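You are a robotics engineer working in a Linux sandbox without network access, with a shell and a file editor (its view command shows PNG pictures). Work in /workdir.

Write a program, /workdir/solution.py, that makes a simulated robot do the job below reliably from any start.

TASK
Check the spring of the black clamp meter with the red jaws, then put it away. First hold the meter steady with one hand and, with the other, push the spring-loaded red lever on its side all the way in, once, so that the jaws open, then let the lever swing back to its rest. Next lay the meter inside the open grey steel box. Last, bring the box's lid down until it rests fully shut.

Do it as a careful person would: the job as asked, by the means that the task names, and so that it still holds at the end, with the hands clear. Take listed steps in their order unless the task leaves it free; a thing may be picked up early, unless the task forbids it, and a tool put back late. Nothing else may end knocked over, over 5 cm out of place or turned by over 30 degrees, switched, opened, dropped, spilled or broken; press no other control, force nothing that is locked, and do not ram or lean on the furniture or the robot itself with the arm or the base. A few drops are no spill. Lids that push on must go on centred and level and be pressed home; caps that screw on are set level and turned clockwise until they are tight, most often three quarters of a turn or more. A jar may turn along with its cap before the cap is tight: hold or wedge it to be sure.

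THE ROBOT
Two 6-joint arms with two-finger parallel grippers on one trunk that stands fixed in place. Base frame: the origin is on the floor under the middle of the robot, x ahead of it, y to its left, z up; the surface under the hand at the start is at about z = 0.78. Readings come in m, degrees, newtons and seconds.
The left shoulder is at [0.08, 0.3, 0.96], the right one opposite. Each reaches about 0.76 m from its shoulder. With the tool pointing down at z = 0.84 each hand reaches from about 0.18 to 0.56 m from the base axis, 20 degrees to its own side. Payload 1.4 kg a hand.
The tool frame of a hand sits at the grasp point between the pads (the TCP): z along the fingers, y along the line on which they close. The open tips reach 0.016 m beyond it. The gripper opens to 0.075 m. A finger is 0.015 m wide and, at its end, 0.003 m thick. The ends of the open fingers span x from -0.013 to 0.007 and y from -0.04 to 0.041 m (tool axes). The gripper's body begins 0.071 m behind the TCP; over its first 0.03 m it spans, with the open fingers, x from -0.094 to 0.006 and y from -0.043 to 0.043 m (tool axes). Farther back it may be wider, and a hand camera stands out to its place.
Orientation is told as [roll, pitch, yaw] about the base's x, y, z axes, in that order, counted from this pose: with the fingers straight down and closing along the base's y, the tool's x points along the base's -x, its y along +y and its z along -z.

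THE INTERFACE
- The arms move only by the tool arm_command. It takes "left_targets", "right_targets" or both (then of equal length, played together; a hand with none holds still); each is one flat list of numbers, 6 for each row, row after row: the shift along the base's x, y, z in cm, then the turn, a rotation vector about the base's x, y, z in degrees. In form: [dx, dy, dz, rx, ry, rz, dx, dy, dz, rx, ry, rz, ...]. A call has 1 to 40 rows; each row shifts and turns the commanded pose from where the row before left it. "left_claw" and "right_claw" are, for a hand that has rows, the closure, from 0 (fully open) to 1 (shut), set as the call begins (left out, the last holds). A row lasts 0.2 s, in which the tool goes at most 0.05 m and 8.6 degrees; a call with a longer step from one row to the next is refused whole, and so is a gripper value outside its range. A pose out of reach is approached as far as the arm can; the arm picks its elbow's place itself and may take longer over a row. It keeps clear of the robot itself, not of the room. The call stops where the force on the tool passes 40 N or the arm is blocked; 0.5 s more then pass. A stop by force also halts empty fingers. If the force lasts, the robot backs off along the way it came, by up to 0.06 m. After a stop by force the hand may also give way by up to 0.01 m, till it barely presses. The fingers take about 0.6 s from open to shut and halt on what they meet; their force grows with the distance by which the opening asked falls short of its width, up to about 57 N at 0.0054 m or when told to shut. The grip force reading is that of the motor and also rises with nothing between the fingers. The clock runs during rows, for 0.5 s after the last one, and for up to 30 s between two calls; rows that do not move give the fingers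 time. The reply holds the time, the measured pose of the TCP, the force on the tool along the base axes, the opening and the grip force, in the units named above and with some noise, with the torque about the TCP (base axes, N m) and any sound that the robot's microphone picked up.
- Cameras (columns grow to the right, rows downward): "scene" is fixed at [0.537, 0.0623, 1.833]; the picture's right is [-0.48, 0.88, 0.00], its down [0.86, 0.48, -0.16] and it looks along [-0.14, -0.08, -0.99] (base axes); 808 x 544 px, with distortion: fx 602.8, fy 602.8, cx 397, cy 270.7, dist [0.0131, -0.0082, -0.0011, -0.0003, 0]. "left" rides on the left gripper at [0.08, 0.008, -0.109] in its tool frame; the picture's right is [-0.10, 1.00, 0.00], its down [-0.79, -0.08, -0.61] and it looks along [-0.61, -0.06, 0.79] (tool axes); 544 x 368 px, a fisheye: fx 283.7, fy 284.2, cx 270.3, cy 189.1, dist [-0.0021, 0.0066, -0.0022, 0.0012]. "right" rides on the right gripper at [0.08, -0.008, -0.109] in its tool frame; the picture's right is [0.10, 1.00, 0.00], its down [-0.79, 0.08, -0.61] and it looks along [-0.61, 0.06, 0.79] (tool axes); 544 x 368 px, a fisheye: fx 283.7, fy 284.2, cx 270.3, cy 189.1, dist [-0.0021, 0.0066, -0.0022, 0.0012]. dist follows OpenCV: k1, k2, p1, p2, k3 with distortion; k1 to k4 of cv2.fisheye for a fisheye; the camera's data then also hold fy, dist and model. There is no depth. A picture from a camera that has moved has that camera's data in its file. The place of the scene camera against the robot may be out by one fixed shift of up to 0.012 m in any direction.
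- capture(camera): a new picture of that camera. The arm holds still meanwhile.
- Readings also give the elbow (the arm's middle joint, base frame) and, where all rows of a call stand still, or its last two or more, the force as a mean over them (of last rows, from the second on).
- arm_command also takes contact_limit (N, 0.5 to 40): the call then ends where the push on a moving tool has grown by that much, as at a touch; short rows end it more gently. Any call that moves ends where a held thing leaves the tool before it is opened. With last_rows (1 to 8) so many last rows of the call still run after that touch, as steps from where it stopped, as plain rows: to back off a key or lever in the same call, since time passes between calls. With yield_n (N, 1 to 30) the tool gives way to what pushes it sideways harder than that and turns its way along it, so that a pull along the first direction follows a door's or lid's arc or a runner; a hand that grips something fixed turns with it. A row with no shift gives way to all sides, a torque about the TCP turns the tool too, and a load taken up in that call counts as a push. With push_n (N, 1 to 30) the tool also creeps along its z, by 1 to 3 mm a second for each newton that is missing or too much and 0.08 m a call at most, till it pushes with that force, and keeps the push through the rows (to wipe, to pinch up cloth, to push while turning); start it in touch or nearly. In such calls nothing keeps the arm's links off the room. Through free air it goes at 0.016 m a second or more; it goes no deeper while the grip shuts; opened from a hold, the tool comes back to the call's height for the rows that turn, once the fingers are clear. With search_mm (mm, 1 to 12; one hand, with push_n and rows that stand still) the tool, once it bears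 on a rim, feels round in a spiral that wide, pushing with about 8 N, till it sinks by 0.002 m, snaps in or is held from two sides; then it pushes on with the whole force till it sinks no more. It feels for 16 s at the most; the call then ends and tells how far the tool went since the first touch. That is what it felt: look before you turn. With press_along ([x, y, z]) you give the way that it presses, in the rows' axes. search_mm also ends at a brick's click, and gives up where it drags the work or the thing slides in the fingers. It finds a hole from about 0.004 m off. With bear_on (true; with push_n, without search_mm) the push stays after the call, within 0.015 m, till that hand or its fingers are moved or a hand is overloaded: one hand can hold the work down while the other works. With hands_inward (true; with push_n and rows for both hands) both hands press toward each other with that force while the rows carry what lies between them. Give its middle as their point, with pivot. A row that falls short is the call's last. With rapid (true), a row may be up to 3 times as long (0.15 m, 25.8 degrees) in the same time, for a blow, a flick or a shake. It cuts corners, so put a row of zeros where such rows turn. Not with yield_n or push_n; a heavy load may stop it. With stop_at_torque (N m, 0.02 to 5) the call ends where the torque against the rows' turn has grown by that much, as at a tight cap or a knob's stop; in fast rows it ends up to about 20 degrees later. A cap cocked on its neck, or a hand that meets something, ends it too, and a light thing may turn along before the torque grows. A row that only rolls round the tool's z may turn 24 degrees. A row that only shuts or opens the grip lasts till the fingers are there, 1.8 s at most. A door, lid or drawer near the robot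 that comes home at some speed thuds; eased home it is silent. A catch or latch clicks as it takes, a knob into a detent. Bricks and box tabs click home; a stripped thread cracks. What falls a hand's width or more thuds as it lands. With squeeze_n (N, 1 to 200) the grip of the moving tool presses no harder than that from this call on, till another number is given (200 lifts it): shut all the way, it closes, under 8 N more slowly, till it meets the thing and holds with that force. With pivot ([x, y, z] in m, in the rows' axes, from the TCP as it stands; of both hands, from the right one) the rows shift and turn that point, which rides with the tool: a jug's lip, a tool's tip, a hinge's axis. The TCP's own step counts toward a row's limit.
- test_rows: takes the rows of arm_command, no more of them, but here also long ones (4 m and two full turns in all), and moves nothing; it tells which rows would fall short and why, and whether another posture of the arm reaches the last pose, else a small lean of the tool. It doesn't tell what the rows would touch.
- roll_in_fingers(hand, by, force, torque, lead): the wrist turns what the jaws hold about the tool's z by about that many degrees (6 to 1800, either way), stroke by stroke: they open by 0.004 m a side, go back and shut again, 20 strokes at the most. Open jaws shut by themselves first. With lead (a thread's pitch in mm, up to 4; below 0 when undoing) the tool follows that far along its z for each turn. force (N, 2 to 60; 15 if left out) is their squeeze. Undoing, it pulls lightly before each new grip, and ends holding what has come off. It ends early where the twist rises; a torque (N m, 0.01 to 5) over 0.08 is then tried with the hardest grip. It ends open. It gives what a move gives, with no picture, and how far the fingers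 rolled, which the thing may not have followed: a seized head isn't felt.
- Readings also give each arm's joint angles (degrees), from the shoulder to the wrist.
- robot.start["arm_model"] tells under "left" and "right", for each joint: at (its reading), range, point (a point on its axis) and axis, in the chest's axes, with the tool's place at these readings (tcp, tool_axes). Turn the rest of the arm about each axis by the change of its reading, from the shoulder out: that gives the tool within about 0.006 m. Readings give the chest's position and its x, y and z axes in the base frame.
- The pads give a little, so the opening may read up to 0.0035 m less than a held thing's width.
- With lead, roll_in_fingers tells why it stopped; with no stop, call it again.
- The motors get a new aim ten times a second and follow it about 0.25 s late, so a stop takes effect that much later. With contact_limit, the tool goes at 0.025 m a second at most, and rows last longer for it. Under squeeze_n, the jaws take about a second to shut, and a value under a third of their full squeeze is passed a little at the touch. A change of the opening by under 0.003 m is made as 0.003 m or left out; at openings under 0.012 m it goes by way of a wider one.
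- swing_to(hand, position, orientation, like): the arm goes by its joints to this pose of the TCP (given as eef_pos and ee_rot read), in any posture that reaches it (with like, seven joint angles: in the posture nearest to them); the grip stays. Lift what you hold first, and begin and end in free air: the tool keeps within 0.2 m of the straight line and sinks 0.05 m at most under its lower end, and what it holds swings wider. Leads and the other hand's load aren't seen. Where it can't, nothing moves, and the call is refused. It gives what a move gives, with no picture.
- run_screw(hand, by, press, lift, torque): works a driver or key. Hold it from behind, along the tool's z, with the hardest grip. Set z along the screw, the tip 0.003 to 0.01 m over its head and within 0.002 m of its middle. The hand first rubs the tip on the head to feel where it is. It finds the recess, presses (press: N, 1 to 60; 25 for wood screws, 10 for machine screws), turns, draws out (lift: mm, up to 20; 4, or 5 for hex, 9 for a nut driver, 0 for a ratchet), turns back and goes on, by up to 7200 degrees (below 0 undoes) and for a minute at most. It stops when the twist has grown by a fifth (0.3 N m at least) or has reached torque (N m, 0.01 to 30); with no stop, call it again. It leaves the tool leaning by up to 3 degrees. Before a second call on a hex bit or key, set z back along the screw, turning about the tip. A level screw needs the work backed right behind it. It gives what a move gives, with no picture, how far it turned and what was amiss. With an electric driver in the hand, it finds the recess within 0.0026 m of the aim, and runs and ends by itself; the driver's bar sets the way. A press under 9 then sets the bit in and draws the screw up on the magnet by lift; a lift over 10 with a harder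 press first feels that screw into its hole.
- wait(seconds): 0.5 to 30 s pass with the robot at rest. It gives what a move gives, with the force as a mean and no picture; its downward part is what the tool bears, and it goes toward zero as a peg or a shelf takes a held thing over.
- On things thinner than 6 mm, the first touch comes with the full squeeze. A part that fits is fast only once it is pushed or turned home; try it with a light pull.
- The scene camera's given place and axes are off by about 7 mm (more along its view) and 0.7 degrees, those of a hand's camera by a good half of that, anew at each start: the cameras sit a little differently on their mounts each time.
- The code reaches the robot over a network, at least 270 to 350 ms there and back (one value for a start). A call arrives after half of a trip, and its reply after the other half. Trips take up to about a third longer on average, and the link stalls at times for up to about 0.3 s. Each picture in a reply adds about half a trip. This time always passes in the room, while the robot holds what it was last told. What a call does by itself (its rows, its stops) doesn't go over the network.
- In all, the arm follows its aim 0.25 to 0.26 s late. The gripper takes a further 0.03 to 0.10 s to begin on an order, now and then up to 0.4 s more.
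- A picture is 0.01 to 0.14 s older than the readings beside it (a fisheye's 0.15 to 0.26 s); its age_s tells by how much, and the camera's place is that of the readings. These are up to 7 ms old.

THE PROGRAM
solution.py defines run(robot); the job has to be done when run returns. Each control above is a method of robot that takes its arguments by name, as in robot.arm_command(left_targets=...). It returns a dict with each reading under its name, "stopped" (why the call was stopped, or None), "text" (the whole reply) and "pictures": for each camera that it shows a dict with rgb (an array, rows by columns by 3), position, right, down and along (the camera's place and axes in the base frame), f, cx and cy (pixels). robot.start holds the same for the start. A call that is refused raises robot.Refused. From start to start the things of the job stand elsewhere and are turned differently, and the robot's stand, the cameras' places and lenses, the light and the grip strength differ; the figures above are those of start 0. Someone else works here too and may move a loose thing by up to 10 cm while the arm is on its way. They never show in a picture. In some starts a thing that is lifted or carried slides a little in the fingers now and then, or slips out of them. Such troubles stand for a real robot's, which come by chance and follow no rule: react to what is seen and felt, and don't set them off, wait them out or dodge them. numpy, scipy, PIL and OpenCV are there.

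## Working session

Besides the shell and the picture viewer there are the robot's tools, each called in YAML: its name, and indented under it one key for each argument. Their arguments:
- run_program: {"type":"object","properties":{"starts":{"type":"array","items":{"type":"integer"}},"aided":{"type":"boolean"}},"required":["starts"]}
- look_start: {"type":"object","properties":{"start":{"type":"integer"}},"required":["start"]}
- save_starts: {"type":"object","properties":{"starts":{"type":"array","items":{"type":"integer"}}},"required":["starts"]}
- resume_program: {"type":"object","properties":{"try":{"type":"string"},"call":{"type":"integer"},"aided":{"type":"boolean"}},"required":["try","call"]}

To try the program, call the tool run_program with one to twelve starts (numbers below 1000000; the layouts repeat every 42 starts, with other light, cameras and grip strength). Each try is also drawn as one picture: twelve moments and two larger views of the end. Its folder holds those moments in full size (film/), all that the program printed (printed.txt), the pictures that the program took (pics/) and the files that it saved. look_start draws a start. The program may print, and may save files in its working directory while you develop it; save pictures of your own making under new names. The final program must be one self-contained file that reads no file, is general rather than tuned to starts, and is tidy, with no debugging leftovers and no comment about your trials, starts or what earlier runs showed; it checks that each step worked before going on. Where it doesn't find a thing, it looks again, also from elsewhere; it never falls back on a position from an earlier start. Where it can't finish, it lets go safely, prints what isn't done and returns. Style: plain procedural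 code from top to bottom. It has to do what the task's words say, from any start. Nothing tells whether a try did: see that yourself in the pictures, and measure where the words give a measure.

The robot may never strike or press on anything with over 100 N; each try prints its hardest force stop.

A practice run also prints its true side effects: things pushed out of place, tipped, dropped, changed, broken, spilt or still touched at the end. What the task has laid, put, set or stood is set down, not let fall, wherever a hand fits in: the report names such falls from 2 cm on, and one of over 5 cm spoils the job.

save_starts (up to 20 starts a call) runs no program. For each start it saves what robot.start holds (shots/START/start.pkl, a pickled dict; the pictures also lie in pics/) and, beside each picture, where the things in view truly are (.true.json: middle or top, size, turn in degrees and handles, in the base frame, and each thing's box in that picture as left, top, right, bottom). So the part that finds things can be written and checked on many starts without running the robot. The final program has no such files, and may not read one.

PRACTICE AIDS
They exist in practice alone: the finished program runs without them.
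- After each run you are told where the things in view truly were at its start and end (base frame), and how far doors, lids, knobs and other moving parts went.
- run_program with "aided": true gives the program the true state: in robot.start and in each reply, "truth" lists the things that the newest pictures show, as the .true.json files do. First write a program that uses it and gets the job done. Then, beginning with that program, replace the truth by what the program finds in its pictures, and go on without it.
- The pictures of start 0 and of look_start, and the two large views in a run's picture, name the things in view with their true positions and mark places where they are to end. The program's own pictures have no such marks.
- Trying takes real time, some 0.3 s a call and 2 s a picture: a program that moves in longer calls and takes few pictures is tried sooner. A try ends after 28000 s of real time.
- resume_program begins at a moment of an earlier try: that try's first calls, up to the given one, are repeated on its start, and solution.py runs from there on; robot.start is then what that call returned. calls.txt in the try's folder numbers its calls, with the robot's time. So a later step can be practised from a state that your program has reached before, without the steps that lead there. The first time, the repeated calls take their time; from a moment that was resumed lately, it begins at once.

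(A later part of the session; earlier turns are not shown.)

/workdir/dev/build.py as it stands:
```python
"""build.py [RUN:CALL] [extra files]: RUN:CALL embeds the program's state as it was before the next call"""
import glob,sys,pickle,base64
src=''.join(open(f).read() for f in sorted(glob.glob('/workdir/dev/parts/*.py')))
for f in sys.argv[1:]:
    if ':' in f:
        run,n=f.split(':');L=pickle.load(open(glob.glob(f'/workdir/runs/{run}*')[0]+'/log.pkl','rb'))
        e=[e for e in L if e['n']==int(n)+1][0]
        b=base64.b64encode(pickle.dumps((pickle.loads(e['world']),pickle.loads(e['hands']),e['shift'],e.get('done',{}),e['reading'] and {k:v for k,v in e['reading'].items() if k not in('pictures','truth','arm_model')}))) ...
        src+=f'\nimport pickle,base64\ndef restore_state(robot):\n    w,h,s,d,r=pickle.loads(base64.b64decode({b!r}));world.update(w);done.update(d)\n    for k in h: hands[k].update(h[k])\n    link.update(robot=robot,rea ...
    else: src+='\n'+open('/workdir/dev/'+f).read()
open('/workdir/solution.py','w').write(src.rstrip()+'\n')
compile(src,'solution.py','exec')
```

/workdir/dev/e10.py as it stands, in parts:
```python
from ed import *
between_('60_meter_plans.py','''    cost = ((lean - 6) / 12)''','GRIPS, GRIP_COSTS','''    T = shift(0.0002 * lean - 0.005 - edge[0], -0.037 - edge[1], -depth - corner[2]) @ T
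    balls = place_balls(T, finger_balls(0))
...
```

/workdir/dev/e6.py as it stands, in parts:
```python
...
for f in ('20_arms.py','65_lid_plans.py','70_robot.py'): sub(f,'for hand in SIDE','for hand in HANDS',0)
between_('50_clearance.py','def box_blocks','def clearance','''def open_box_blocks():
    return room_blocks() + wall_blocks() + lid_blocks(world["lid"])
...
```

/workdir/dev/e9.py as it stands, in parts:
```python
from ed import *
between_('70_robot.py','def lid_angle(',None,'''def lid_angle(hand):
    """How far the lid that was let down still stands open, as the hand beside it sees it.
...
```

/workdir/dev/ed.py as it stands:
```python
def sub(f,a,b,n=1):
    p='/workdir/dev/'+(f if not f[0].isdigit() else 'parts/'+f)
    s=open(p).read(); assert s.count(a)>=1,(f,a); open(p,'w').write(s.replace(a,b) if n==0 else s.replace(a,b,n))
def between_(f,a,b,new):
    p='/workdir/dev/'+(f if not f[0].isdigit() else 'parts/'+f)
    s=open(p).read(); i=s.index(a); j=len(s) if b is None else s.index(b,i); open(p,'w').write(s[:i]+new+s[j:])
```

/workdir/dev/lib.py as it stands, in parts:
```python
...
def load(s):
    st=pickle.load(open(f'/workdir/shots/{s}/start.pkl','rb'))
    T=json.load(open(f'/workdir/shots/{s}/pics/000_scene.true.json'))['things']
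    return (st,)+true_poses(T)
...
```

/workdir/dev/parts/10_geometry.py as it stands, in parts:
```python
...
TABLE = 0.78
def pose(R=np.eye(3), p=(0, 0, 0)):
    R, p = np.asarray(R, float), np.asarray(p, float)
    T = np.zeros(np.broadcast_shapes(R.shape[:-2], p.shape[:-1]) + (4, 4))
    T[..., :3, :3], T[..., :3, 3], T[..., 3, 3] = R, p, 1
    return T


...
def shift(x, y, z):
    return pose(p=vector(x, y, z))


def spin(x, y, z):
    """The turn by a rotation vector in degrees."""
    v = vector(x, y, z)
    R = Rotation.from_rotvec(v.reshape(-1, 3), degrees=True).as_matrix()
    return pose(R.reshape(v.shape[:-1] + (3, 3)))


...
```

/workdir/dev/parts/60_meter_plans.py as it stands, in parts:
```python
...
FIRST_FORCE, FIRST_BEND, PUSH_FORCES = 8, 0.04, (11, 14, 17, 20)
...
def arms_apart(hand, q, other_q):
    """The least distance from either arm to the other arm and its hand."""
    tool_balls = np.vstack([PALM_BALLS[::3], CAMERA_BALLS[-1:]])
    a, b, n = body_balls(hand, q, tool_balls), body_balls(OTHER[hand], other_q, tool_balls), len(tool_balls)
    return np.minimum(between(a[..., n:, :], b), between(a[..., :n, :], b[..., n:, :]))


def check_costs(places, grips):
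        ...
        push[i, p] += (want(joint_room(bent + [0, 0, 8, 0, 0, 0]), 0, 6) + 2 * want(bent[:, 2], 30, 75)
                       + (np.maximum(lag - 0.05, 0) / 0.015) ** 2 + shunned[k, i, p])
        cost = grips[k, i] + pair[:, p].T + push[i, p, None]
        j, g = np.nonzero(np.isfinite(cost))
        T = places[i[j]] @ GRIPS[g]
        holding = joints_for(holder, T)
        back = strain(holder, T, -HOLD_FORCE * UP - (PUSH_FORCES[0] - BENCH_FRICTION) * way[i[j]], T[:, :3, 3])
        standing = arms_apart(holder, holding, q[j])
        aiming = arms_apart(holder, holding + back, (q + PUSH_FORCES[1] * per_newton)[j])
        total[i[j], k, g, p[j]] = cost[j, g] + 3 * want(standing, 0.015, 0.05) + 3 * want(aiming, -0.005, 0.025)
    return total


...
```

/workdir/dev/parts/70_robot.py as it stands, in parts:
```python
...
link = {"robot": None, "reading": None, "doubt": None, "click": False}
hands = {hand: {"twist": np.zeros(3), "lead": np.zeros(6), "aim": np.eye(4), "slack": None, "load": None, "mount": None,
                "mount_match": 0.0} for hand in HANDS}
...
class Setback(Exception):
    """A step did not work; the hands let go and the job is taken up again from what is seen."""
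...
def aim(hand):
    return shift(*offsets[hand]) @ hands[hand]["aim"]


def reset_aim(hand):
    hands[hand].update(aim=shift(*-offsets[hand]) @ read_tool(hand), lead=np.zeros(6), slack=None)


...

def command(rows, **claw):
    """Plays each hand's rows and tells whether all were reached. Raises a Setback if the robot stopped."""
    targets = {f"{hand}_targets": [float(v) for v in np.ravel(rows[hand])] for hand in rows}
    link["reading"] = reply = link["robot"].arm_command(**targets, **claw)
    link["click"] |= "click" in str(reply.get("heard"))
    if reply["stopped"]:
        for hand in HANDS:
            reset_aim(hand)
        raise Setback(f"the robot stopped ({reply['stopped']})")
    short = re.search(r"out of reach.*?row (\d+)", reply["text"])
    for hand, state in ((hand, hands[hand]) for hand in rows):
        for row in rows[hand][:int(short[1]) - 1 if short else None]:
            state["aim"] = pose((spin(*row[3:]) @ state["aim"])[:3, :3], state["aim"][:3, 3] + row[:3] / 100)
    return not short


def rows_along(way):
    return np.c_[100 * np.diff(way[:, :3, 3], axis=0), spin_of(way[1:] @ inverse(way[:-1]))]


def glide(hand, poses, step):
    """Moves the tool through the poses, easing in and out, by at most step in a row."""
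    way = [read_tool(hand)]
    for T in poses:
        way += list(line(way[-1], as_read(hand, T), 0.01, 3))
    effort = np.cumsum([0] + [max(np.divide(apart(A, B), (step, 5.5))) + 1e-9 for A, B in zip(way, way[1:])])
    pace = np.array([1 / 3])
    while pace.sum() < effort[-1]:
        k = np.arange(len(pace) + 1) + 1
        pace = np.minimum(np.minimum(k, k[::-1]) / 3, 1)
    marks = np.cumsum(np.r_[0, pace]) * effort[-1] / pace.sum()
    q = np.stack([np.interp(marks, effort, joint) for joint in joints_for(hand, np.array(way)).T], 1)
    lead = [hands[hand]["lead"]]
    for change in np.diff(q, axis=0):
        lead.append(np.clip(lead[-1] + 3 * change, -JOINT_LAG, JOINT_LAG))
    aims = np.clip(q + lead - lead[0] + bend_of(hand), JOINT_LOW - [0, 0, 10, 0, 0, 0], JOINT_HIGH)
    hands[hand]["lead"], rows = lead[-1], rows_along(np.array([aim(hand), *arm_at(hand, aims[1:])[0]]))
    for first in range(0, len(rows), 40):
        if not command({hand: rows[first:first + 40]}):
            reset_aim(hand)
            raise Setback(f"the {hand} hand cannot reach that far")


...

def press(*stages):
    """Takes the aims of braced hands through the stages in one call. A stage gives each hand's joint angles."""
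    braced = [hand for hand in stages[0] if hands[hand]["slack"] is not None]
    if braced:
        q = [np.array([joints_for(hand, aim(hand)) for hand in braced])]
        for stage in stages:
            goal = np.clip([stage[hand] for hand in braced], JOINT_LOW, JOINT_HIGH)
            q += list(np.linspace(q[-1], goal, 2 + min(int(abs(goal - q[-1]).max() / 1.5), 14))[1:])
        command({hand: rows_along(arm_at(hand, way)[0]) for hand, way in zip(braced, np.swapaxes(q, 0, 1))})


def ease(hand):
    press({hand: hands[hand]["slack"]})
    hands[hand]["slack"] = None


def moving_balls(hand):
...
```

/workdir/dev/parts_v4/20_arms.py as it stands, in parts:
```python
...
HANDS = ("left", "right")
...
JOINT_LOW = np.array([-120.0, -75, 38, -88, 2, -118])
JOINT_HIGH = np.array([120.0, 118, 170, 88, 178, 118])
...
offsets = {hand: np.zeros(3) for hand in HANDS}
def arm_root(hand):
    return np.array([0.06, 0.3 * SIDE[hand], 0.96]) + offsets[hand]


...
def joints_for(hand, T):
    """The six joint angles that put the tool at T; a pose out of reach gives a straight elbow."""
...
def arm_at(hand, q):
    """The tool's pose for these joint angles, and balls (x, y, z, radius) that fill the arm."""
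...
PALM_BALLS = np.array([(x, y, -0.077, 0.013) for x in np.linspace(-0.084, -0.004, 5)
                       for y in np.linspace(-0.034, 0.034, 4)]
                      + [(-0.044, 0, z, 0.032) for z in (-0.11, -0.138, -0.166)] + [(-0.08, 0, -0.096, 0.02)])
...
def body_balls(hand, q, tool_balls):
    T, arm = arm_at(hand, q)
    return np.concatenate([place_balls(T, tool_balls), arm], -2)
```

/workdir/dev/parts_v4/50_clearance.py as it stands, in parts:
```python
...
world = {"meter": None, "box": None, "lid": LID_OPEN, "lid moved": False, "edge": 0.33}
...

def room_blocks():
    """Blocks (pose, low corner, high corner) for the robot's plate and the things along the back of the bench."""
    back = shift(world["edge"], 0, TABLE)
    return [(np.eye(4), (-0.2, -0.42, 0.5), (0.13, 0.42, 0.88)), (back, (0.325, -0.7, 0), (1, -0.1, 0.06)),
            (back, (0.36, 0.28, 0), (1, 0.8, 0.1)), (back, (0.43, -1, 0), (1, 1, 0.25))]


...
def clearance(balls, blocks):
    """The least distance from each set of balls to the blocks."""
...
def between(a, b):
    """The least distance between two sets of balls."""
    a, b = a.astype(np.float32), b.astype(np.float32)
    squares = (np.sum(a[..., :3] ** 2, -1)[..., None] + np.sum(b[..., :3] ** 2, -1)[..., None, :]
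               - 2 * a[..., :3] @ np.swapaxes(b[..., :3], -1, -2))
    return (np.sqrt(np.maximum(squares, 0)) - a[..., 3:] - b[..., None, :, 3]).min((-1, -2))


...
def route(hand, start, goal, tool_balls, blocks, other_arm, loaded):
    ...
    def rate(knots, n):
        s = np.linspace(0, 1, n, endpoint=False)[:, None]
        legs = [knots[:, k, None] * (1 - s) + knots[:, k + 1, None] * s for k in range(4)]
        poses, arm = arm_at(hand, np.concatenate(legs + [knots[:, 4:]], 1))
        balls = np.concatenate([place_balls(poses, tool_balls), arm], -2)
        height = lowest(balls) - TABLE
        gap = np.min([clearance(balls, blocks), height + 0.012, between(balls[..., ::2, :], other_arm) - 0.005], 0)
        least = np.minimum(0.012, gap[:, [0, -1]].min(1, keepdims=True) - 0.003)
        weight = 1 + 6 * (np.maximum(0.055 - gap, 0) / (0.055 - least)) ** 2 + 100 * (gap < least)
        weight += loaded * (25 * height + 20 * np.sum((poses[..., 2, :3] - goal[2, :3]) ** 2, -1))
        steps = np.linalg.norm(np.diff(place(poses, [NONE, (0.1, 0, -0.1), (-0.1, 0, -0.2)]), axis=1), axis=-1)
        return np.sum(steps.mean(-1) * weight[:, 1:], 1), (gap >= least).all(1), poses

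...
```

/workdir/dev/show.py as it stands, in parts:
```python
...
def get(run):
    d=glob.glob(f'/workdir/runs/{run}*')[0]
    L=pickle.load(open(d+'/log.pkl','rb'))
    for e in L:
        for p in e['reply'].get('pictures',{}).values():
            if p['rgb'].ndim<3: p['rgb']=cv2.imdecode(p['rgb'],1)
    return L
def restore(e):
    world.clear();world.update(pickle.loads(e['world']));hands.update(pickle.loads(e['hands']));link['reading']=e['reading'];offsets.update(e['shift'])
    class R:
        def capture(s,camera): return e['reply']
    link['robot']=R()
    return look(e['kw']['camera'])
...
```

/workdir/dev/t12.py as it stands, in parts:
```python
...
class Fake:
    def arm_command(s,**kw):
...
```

View /workdir/view/c1.png

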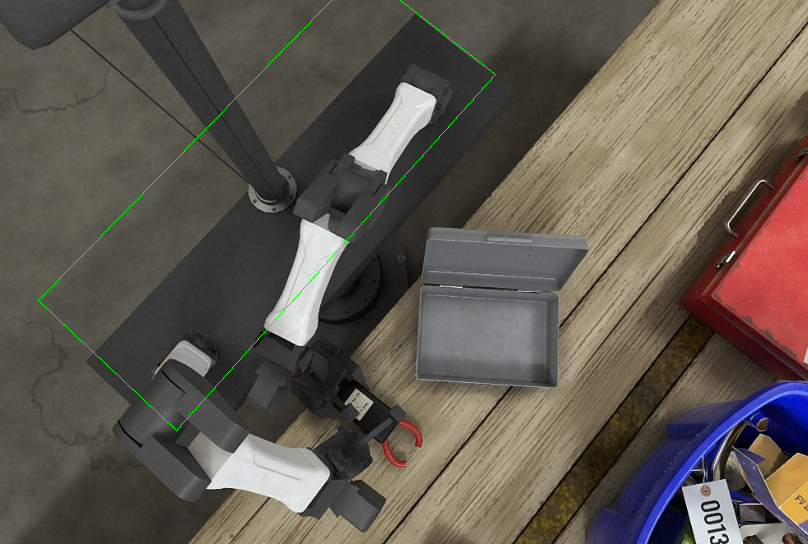

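```bash
cd /workdir/dev; python - <<'EOF'
from show import *
L=get('038_start39');e=[e for e in L if e['n']==100][0]
v=restore(e);C=v['camera'];print(offsets)
for z in (0.86,0.88,0.9):
    out=[]
    for u,w in [(415,14),(512,92),(87,362),(272,190),(143,15)]:
        r=C[:3,:3]@[(u-v['cx'])/v['f'],(w-v['cy'])/v['fy'],1];out.append((C[:3,3]+r*(z-C[2,3])/r[2])[:2]-offsets['left'][:2])
    print(z,np.round(out,3).tolist())
EOF
sed -n 60,66p ../runs/038_start39/trace.txt >/dev/null; awk '/== carry right g19 roll0 to \(426/{f=1} f{print; n++} n>34{exit}' ../runs/038_start39/trace.txt | cut -c1-130 | tail -18
```

```text
{'left': array([ 0.0146, -0.0064, -0.0044]), 'right': array([ 0.0087, -0.0096, -0.001 ])}
0.86 [[-0.086, 0.433], [0.156, 0.43], [-0.087, -0.441], [-0.055, -0.004], [-0.48, 0.09]]
0.88 [[-0.078, 0.423], [0.159, 0.42], [-0.079, -0.434], [-0.047, -0.006], [-0.464, 0.086]]
0.9 [[-0.07, 0.412], [0.163, 0.409], [-0.07, -0.427], [-0.04, -0.008], [-0.448, 0.082]]
  fit 130 meter 0.93/202 a0.0 mv41 n1
131 t249 r 1  [ 320.4 -182.4  799.7] F [-3.2 -0.8  0.9] gap 74.9 
132 t251 r 1  [ 321.6 -181.6  799.6] F [-3.1 -0.6  0.6] gap 59.8 
133 cap right lever -0.0 lid 105.0 M (372 -187 795 y2) 0 B (416 55 780 y37) 0
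  fit 133 meter 0.85/158 a0.0 mv19 n1
  load [-53.3  -0.1   6.4] tilt 0.1
134 t254 r 4  [ 318.9 -183.   815.3] F [-2.3 -0.4 -4.2] gap 59.8 
135 cap right lever -0.0 lid 105.0 M (369 -187 809 y2) 1 B (416 55 780 y37) 0
  fit 135 meter 0.83/158 a0.0 mv17 n1
  load [-53.3  -0.1   6.4] tilt 1.0
136 t258 r 17  [472.7  -3.5 900.7] F [ 1.8 -0.2 -4.3] gap 59.8 right hand out of reach, approached as far as the arm can: row 14 (
137 t264 r 20  [ 290.9 -204.4  824.3] F [ 5.2  2.4 -4.4] gap 59.8 
138 t266 r 6  [ 317.  -177.7  826.7] F [ 0.7 -0.5 -5.1] gap 59.8 
139 t267 r 2  [ 318.8 -182.7  821.4] F [ 1.   0.4 -1.1] gap 59.8 
140 cap right lever -0.0 lid 105.0 M (369 -187 816 y2) 0 B (416 55 780 y37) 0
  fit 140 meter 0.82/158 a0.0 mv19 n1
  load [-53.4  -0.1   6.5] tilt 0.1
141 t269 r 3  [ 320.3 -181.2  813.9] F [-0.1 -1.  -1.7] gap 59.8 
```

```bash
cd /workdir/dev; cat > e11.py <<'EOF'
from ed import *
between_('70_robot.py','def command(','def rows_along(','''def command(rows, **claw):
    """Plays each hand's rows. Gives the hands that fell short of a row, which ends the call, and raises at a stop."""
    targets = {f"{hand}_targets": [float(v) for v in np.ravel(rows[hand])] for hand in rows}
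    link["reading"] = reply = link["robot"].arm_command(**targets, **claw)
    link["click"] |= "click" in str(reply.get("heard"))
    if reply["stopped"]:
        for hand in HANDS:
            reset_aim(hand)
        raise Setback(f"the robot stopped ({reply['stopped']})")
    short = re.findall(r"(left|right) hand out of reach.*?row (\\d+).*?short by ([\\d.]+) m", reply["text"])
    played = {hand: np.array(rows[hand][:int(short[0][1]) if short else None]) for hand in rows}
    for hand, _, missing in short:
        played[hand][-1] *= max(1 - 100 * float(missing) / (np.linalg.norm(played[hand][-1, :3]) + 1e-6), 0)
    for hand, state in ((hand, hands[hand]) for hand in rows):
        for row in played[hand]:
            state["aim"] = pose((spin(*row[3:]) @ state["aim"])[:3, :3], state["aim"][:3, 3] + row[:3] / 100)
    return [hand for hand, _, _ in short]


''')
sub('70_robot.py','        if not command({hand: rows[first:first + 40]}):','        if command({hand: rows[first:first + 40]}):')
between_('70_robot.py','def press(','def ease(','''def press(*stages):
    """Takes the aims of braced hands through the stages. A stage gives each hand's joint angles.

    If one hand can go no farther, the other goes on alone.
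    """
    braced = [hand for hand in stages[0] if hands[hand]["slack"] is not None]
    while braced:
        q = [np.array([joints_for(hand, aim(hand)) for hand in braced])]
        for stage in stages:
            goal = np.clip([stage[hand] for hand in braced], JOINT_LOW, JOINT_HIGH)
            q += list(np.linspace(q[-1], goal, 2 + min(int(abs(goal - q[-1]).max() / 1.5), 14))[1:])
        short = command({hand: rows_along(arm_at(hand, way)[0]) for hand, way in zip(braced, np.swapaxes(q, 0, 1))})
        braced = [hand for hand in braced if short and hand not in short]


''')
sub('50_clearance.py','''def room_blocks():
    """Blocks (pose, low corner, high corner) for the robot's plate and the things along the back of the bench."""
    back = shift(world["edge"], 0, TABLE)
    return [(np.eye(4), (-0.2, -0.42, 0.5), (0.13, 0.42, 0.88)), (back, (0.325, -0.7, 0), (1, -0.1, 0.06)),
            (back, (0.36, 0.28, 0), (1, 0.8, 0.1)), (back, (0.43, -1, 0), (1, 1, 0.25))]
''','''def stand_blocks():
    """Blocks (pose, low corner, high corner) for the robot's plate and mast."""
    stand = shift(*np.mean(list(offsets.values()), 0) * [1, 1, 0])
    return [(stand, (-0.08, -0.43, 0.5), (0.16, 0.43, 0.88)), (stand, (-0.08, -0.03, 0.5), (-0.02, 0.03, 2))]


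def room_blocks():
    """The robot's stand and the things along the back of the bench."""
    back = shift(world["edge"], 0, TABLE)
    return stand_blocks() + [(back, (0.325, -0.7, 0), (1, -0.1, 0.06)), (back, (0.36, 0.28, 0), (1, 0.8, 0.1)),
                             (back, (0.43, -1, 0), (1, 1, 0.25))]
''')
sub('50_clearance.py','''        gap = np.min([clearance(balls, blocks), height + 0.012, between(balls[..., ::2, :], other_arm) - 0.005], 0)
''','''        gap = np.min([clearance(balls, blocks), height + 0.012, between(balls[..., ::2, :], other_arm) - 0.005,
                      between(balls[..., :len(tool_balls), :], np.r_[arm_root(hand), 0.07][None])], 0)
''')
sub('60_meter_plans.py','''        aiming = arms_apart(holder, holding + back, (q + PUSH_FORCES[1] * per_newton)[j])
''','''        aiming = np.minimum(arms_apart(holder, holding + back, (q + PUSH_FORCES[1] * per_newton)[j]),
                            clearance(body_balls(holder, holding + back, PALM_BALLS), stand_blocks()))
''')
EOF
python e11.py; grep -h "out of reach" ../runs/038*/trace.txt | wc -l; python - <<'EOF'
import pickle,glob,re
seen=set()
for f in glob.glob('/workdir/runs/0[23]*/log.pkl'):
    for e in pickle.load(open(f,'rb')):
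        for l in e['reply']['text'].split('\n'):
            if 'out of reach' in l:
                k=re.sub(r'[\d.]+','#',l)
                if k not in seen: seen.add(k);print(l)
EOF
python t11.py 39 2 23 26 21 34
```

```text
29
left hand out of reach, approached as far as the arm can: row 1 (row 1: the arm would meet the other arm; short by 0.004 m and 1.0 degrees)
right hand out of reach, approached as far as the arm can: row 4 (row 4: the arm would meet the other arm; short by 0.008 m and 1.0 degrees)
left hand out of reach, approached as far as the arm can: row 8 (row 8: the arm would meet the robot's body; short by 0.01 m and 0.0 degrees)
left hand out of reach, approached as far as the arm can: row 11 (row 11: joint 4 at its end (1 is at the shoulder); short by 0.01 m and 1.0 degrees)
right hand out of reach, approached as far as the arm can: row 1 (row 1: the arm can't take that pose from this posture; short by 0.0 m and 3.0 degrees)
left hand out of reach, approached as far as the arm can: row 17 (row 17: the arm can't take that pose from this posture; short by 0.023 m and 5.0 degrees)
right hand out of reach, approached as far as the arm can: row 14 (row 14: joint 4 at its end (1 is at the shoulder); short by 0.008 m and 1.0 degrees)
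39 e0.25 M(0.41 -0.28 164) B(0.42 0.06 37) r g3~0 (0.41 -0.27 89 0) | r g19~0 (0.39 -0.20 0 0) | check l g12 p34 | r g19~0 BOX(0.00 0.00 0 0) 8s
2 e0.30 M(0.40 -0.28 75) B(0.45 0.07 -10) r g19~0 (0.42 -0.12 15 0) | check l g12 p34 | r g17~0 BOX(-0.02 0.00 0 0) 7s
23 e0.25 M(0.47 -0.07 46) B(0.36 0.23 -73) r g19~0 (0.31 -0.07 119 0) | check r g10 p35 | l g3~0 BOX(0.00 0.00 180 0) 12s
26 e0.25 M(0.37 -0.18 87) B(0.36 0.23 -106) r g6~0 (0.31 -0.07 105 0) | check r g13 p34 | l g3~0 BOX(0.00 0.00 0 0) 12s
21 e0.25 M(0.39 -0.30 112) B(0.48 0.17 -99) r g6~0 (0.31 -0.07 105 0) | check r g13 p34 | l g3~0 BOX(0.00 0.00 180 0) 10s
34 e0.25 M(0.32 -0.23 18) B(0.51 0.09 -29) r g21~0 (0.39 -0.10 15 0) | check l g12 p34 | l g17~0 BOX(0.00 0.00 0 0) 10s
```

```bash
cd /workdir/dev; python - <<'EOF'
from ed import *
sub('70_robot.py','''        braced = [hand for hand in braced if short and hand not in short]
''','''        braced, stages = [hand for hand in braced if short and hand not in short], stages[-1:]
''')
EOF
awk '/== carry left g6/{f=1} f{print; n++} n>62{exit}' ../runs/038_start26/trace.txt | cut -c1-130 | tail -46
```

```text
  load [-38.3   0.    4.9] tilt 0.1
90 t196 l 4  [ 323.8 -104.3  813.3] F [-0.8 -0.2 -5.8] gap 59.7 
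91 t198 l 3  [ 327.9 -112.5  826.2] F [ 2.  -6.2 -4.4] gap 59.7 
92 cap left lever -0.0 lid 105.0 M (368 -90 814 y15) 1 B (357 232 780 y-107) 0
  fit 92 meter 0.94/132 a-0.0 mv25 n1
  load [-38.3   0.    4.9] tilt 0.6
93 t201 l 40 stopped in row 6 (left hand): the held thing left the tool; the commanded pose is now the measured one [320.2 -99.9 8
  !! next_move the robot stopped (stopped in row 6 (left hand): the held thing left the tool; the commanded pose is now the measur
94 t202 l 1  [320.1 -99.8 882.9] F [-0.8  1.  -0.2] gap 74.9 
95 t204 l 6  [319.7 -98.8 920.6] F [ 0.9  0.  -2.5] gap 74.9 
96 t214 l 40  [245.5 542.6 949.8] F [1.4 0.7 1.1] gap 74.9 
97 t215 l 2  [236.7 554.3 947.8] F [-2.  -4.8 -3. ] gap 74.9 
98 cap scene lever -0.0 lid 105.0 M (357 -84 795 y23) 0 B (357 232 780 y-107) 0
  fit 98 box 0.76/232 a105.0 mv94 n1
  survey missing [] edge 0.252 (368 -97 795 y16) (352 229 780 y-108)
99 cap scene lever -0.0 lid 105.0 M (357 -84 795 y23) 0 B (357 232 780 y-107) 0
  fit 99 meter 0.99/206 a-0.0 mv69 n1
  survey missing [] edge 0.252 (356 -92 795 y23) (352 229 780 y-108)
== carry left g3 roll0 to (352 229 799 y-108) BOX from (356 -92 795 y23)
100 t227 l 40  [242.3   0.8 923.1] F [-1.3  2.4 -0.6] gap 74.9 
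101 t229 l 6  [ 315.9 -111.1  870.6] F [-5.   7.2 -1. ] gap 74.9 
102 cap left lever -0.0 lid 105.0 M (357 -84 795 y23) 0 B (357 232 780 y-107) 0
  adopt left offset [ 3.6  3.9 -2.5] twist [ 1.4 -2.  -1.9] mount 0.98
  fit 102 meter 0.98/141 a0.0 mv21 n1
103 t231 l 5  [ 316.8 -113.5  836.6] F [-1.8  2.5  1.1] gap 74.9 
104 t232 l 1  [ 317.3 -112.3  835.2] F [  6.5 -10.1   0. ] gap 74.9 
105 t233 l 1  [ 316.  -110.5  839.3] F [  6.7 -10.6  -0.7] gap 74.9 
106 cap left lever -0.0 lid 105.0 M (357 -84 795 y23) 0 B (357 232 780 y-107) 0
  adopt left offset [ 1.7  3.6 -4.2] twist [ 1.7 -2.  -1.7] mount 0.98
  fit 106 meter 0.97/142 a-0.0 mv19 n1
107 t236 l 8  [ 317.6 -112.5  810.8] F [-1.3  1.7  1.4] gap 74.9 
108 cap left lever -0.0 lid 105.0 M (357 -84 795 y23) 0 B (357 232 780 y-107) 0
  adopt left offset [ 2.1  3.6 -3.9] twist [ 1.6 -1.8 -1.7] mount 0.98
  fit 108 meter 0.97/155 a-0.0 mv23 n1
109 t238 l 2  [ 318.5 -111.3  807.6] F [-0.8  1.   1.7] gap 74.9 
110 t240 l 1  [ 318.3 -111.3  807.7] F [ 1.4 -2.1  2.4] gap 59.7 
111 cap left lever -0.0 lid 105.0 M (357 -84 795 y23) 0 B (357 232 780 y-107) 0
  fit 111 meter 0.96/137 a-0.0 mv24 n1
  load [-38.6   0.    8.9] tilt 0.1
112 t242 l 4  [ 316.2 -106.6  817.4] F [-0.8  1.8 -4.4] gap 59.7 
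113 t243 l 3  [ 318.1 -112.3  828.4] F [ 0.  -0.2 -4.4] gap 61.2 
  !! check_load the meter is not between the fingers
  !! next_move the meter is not between the fingers
114 t244 l 1  [ 319.8 -115.3  836.6] F [ 3.1 -4.1 -2.2] gap 74.5 
115 t246 l 6  [ 319.9 -115.   876.2] F [ 0.5 -1.2 -1.6] gap 74.5 
116 t256 l 40  [250.6 532.  950.5] F [ 0.2 -0.3  0.9] gap 74.5 
```

```bash
cd /workdir/dev; python build.py debug.py; rm -rf parts_v4; cp -r parts parts_v4
```

```text
(no output)
```

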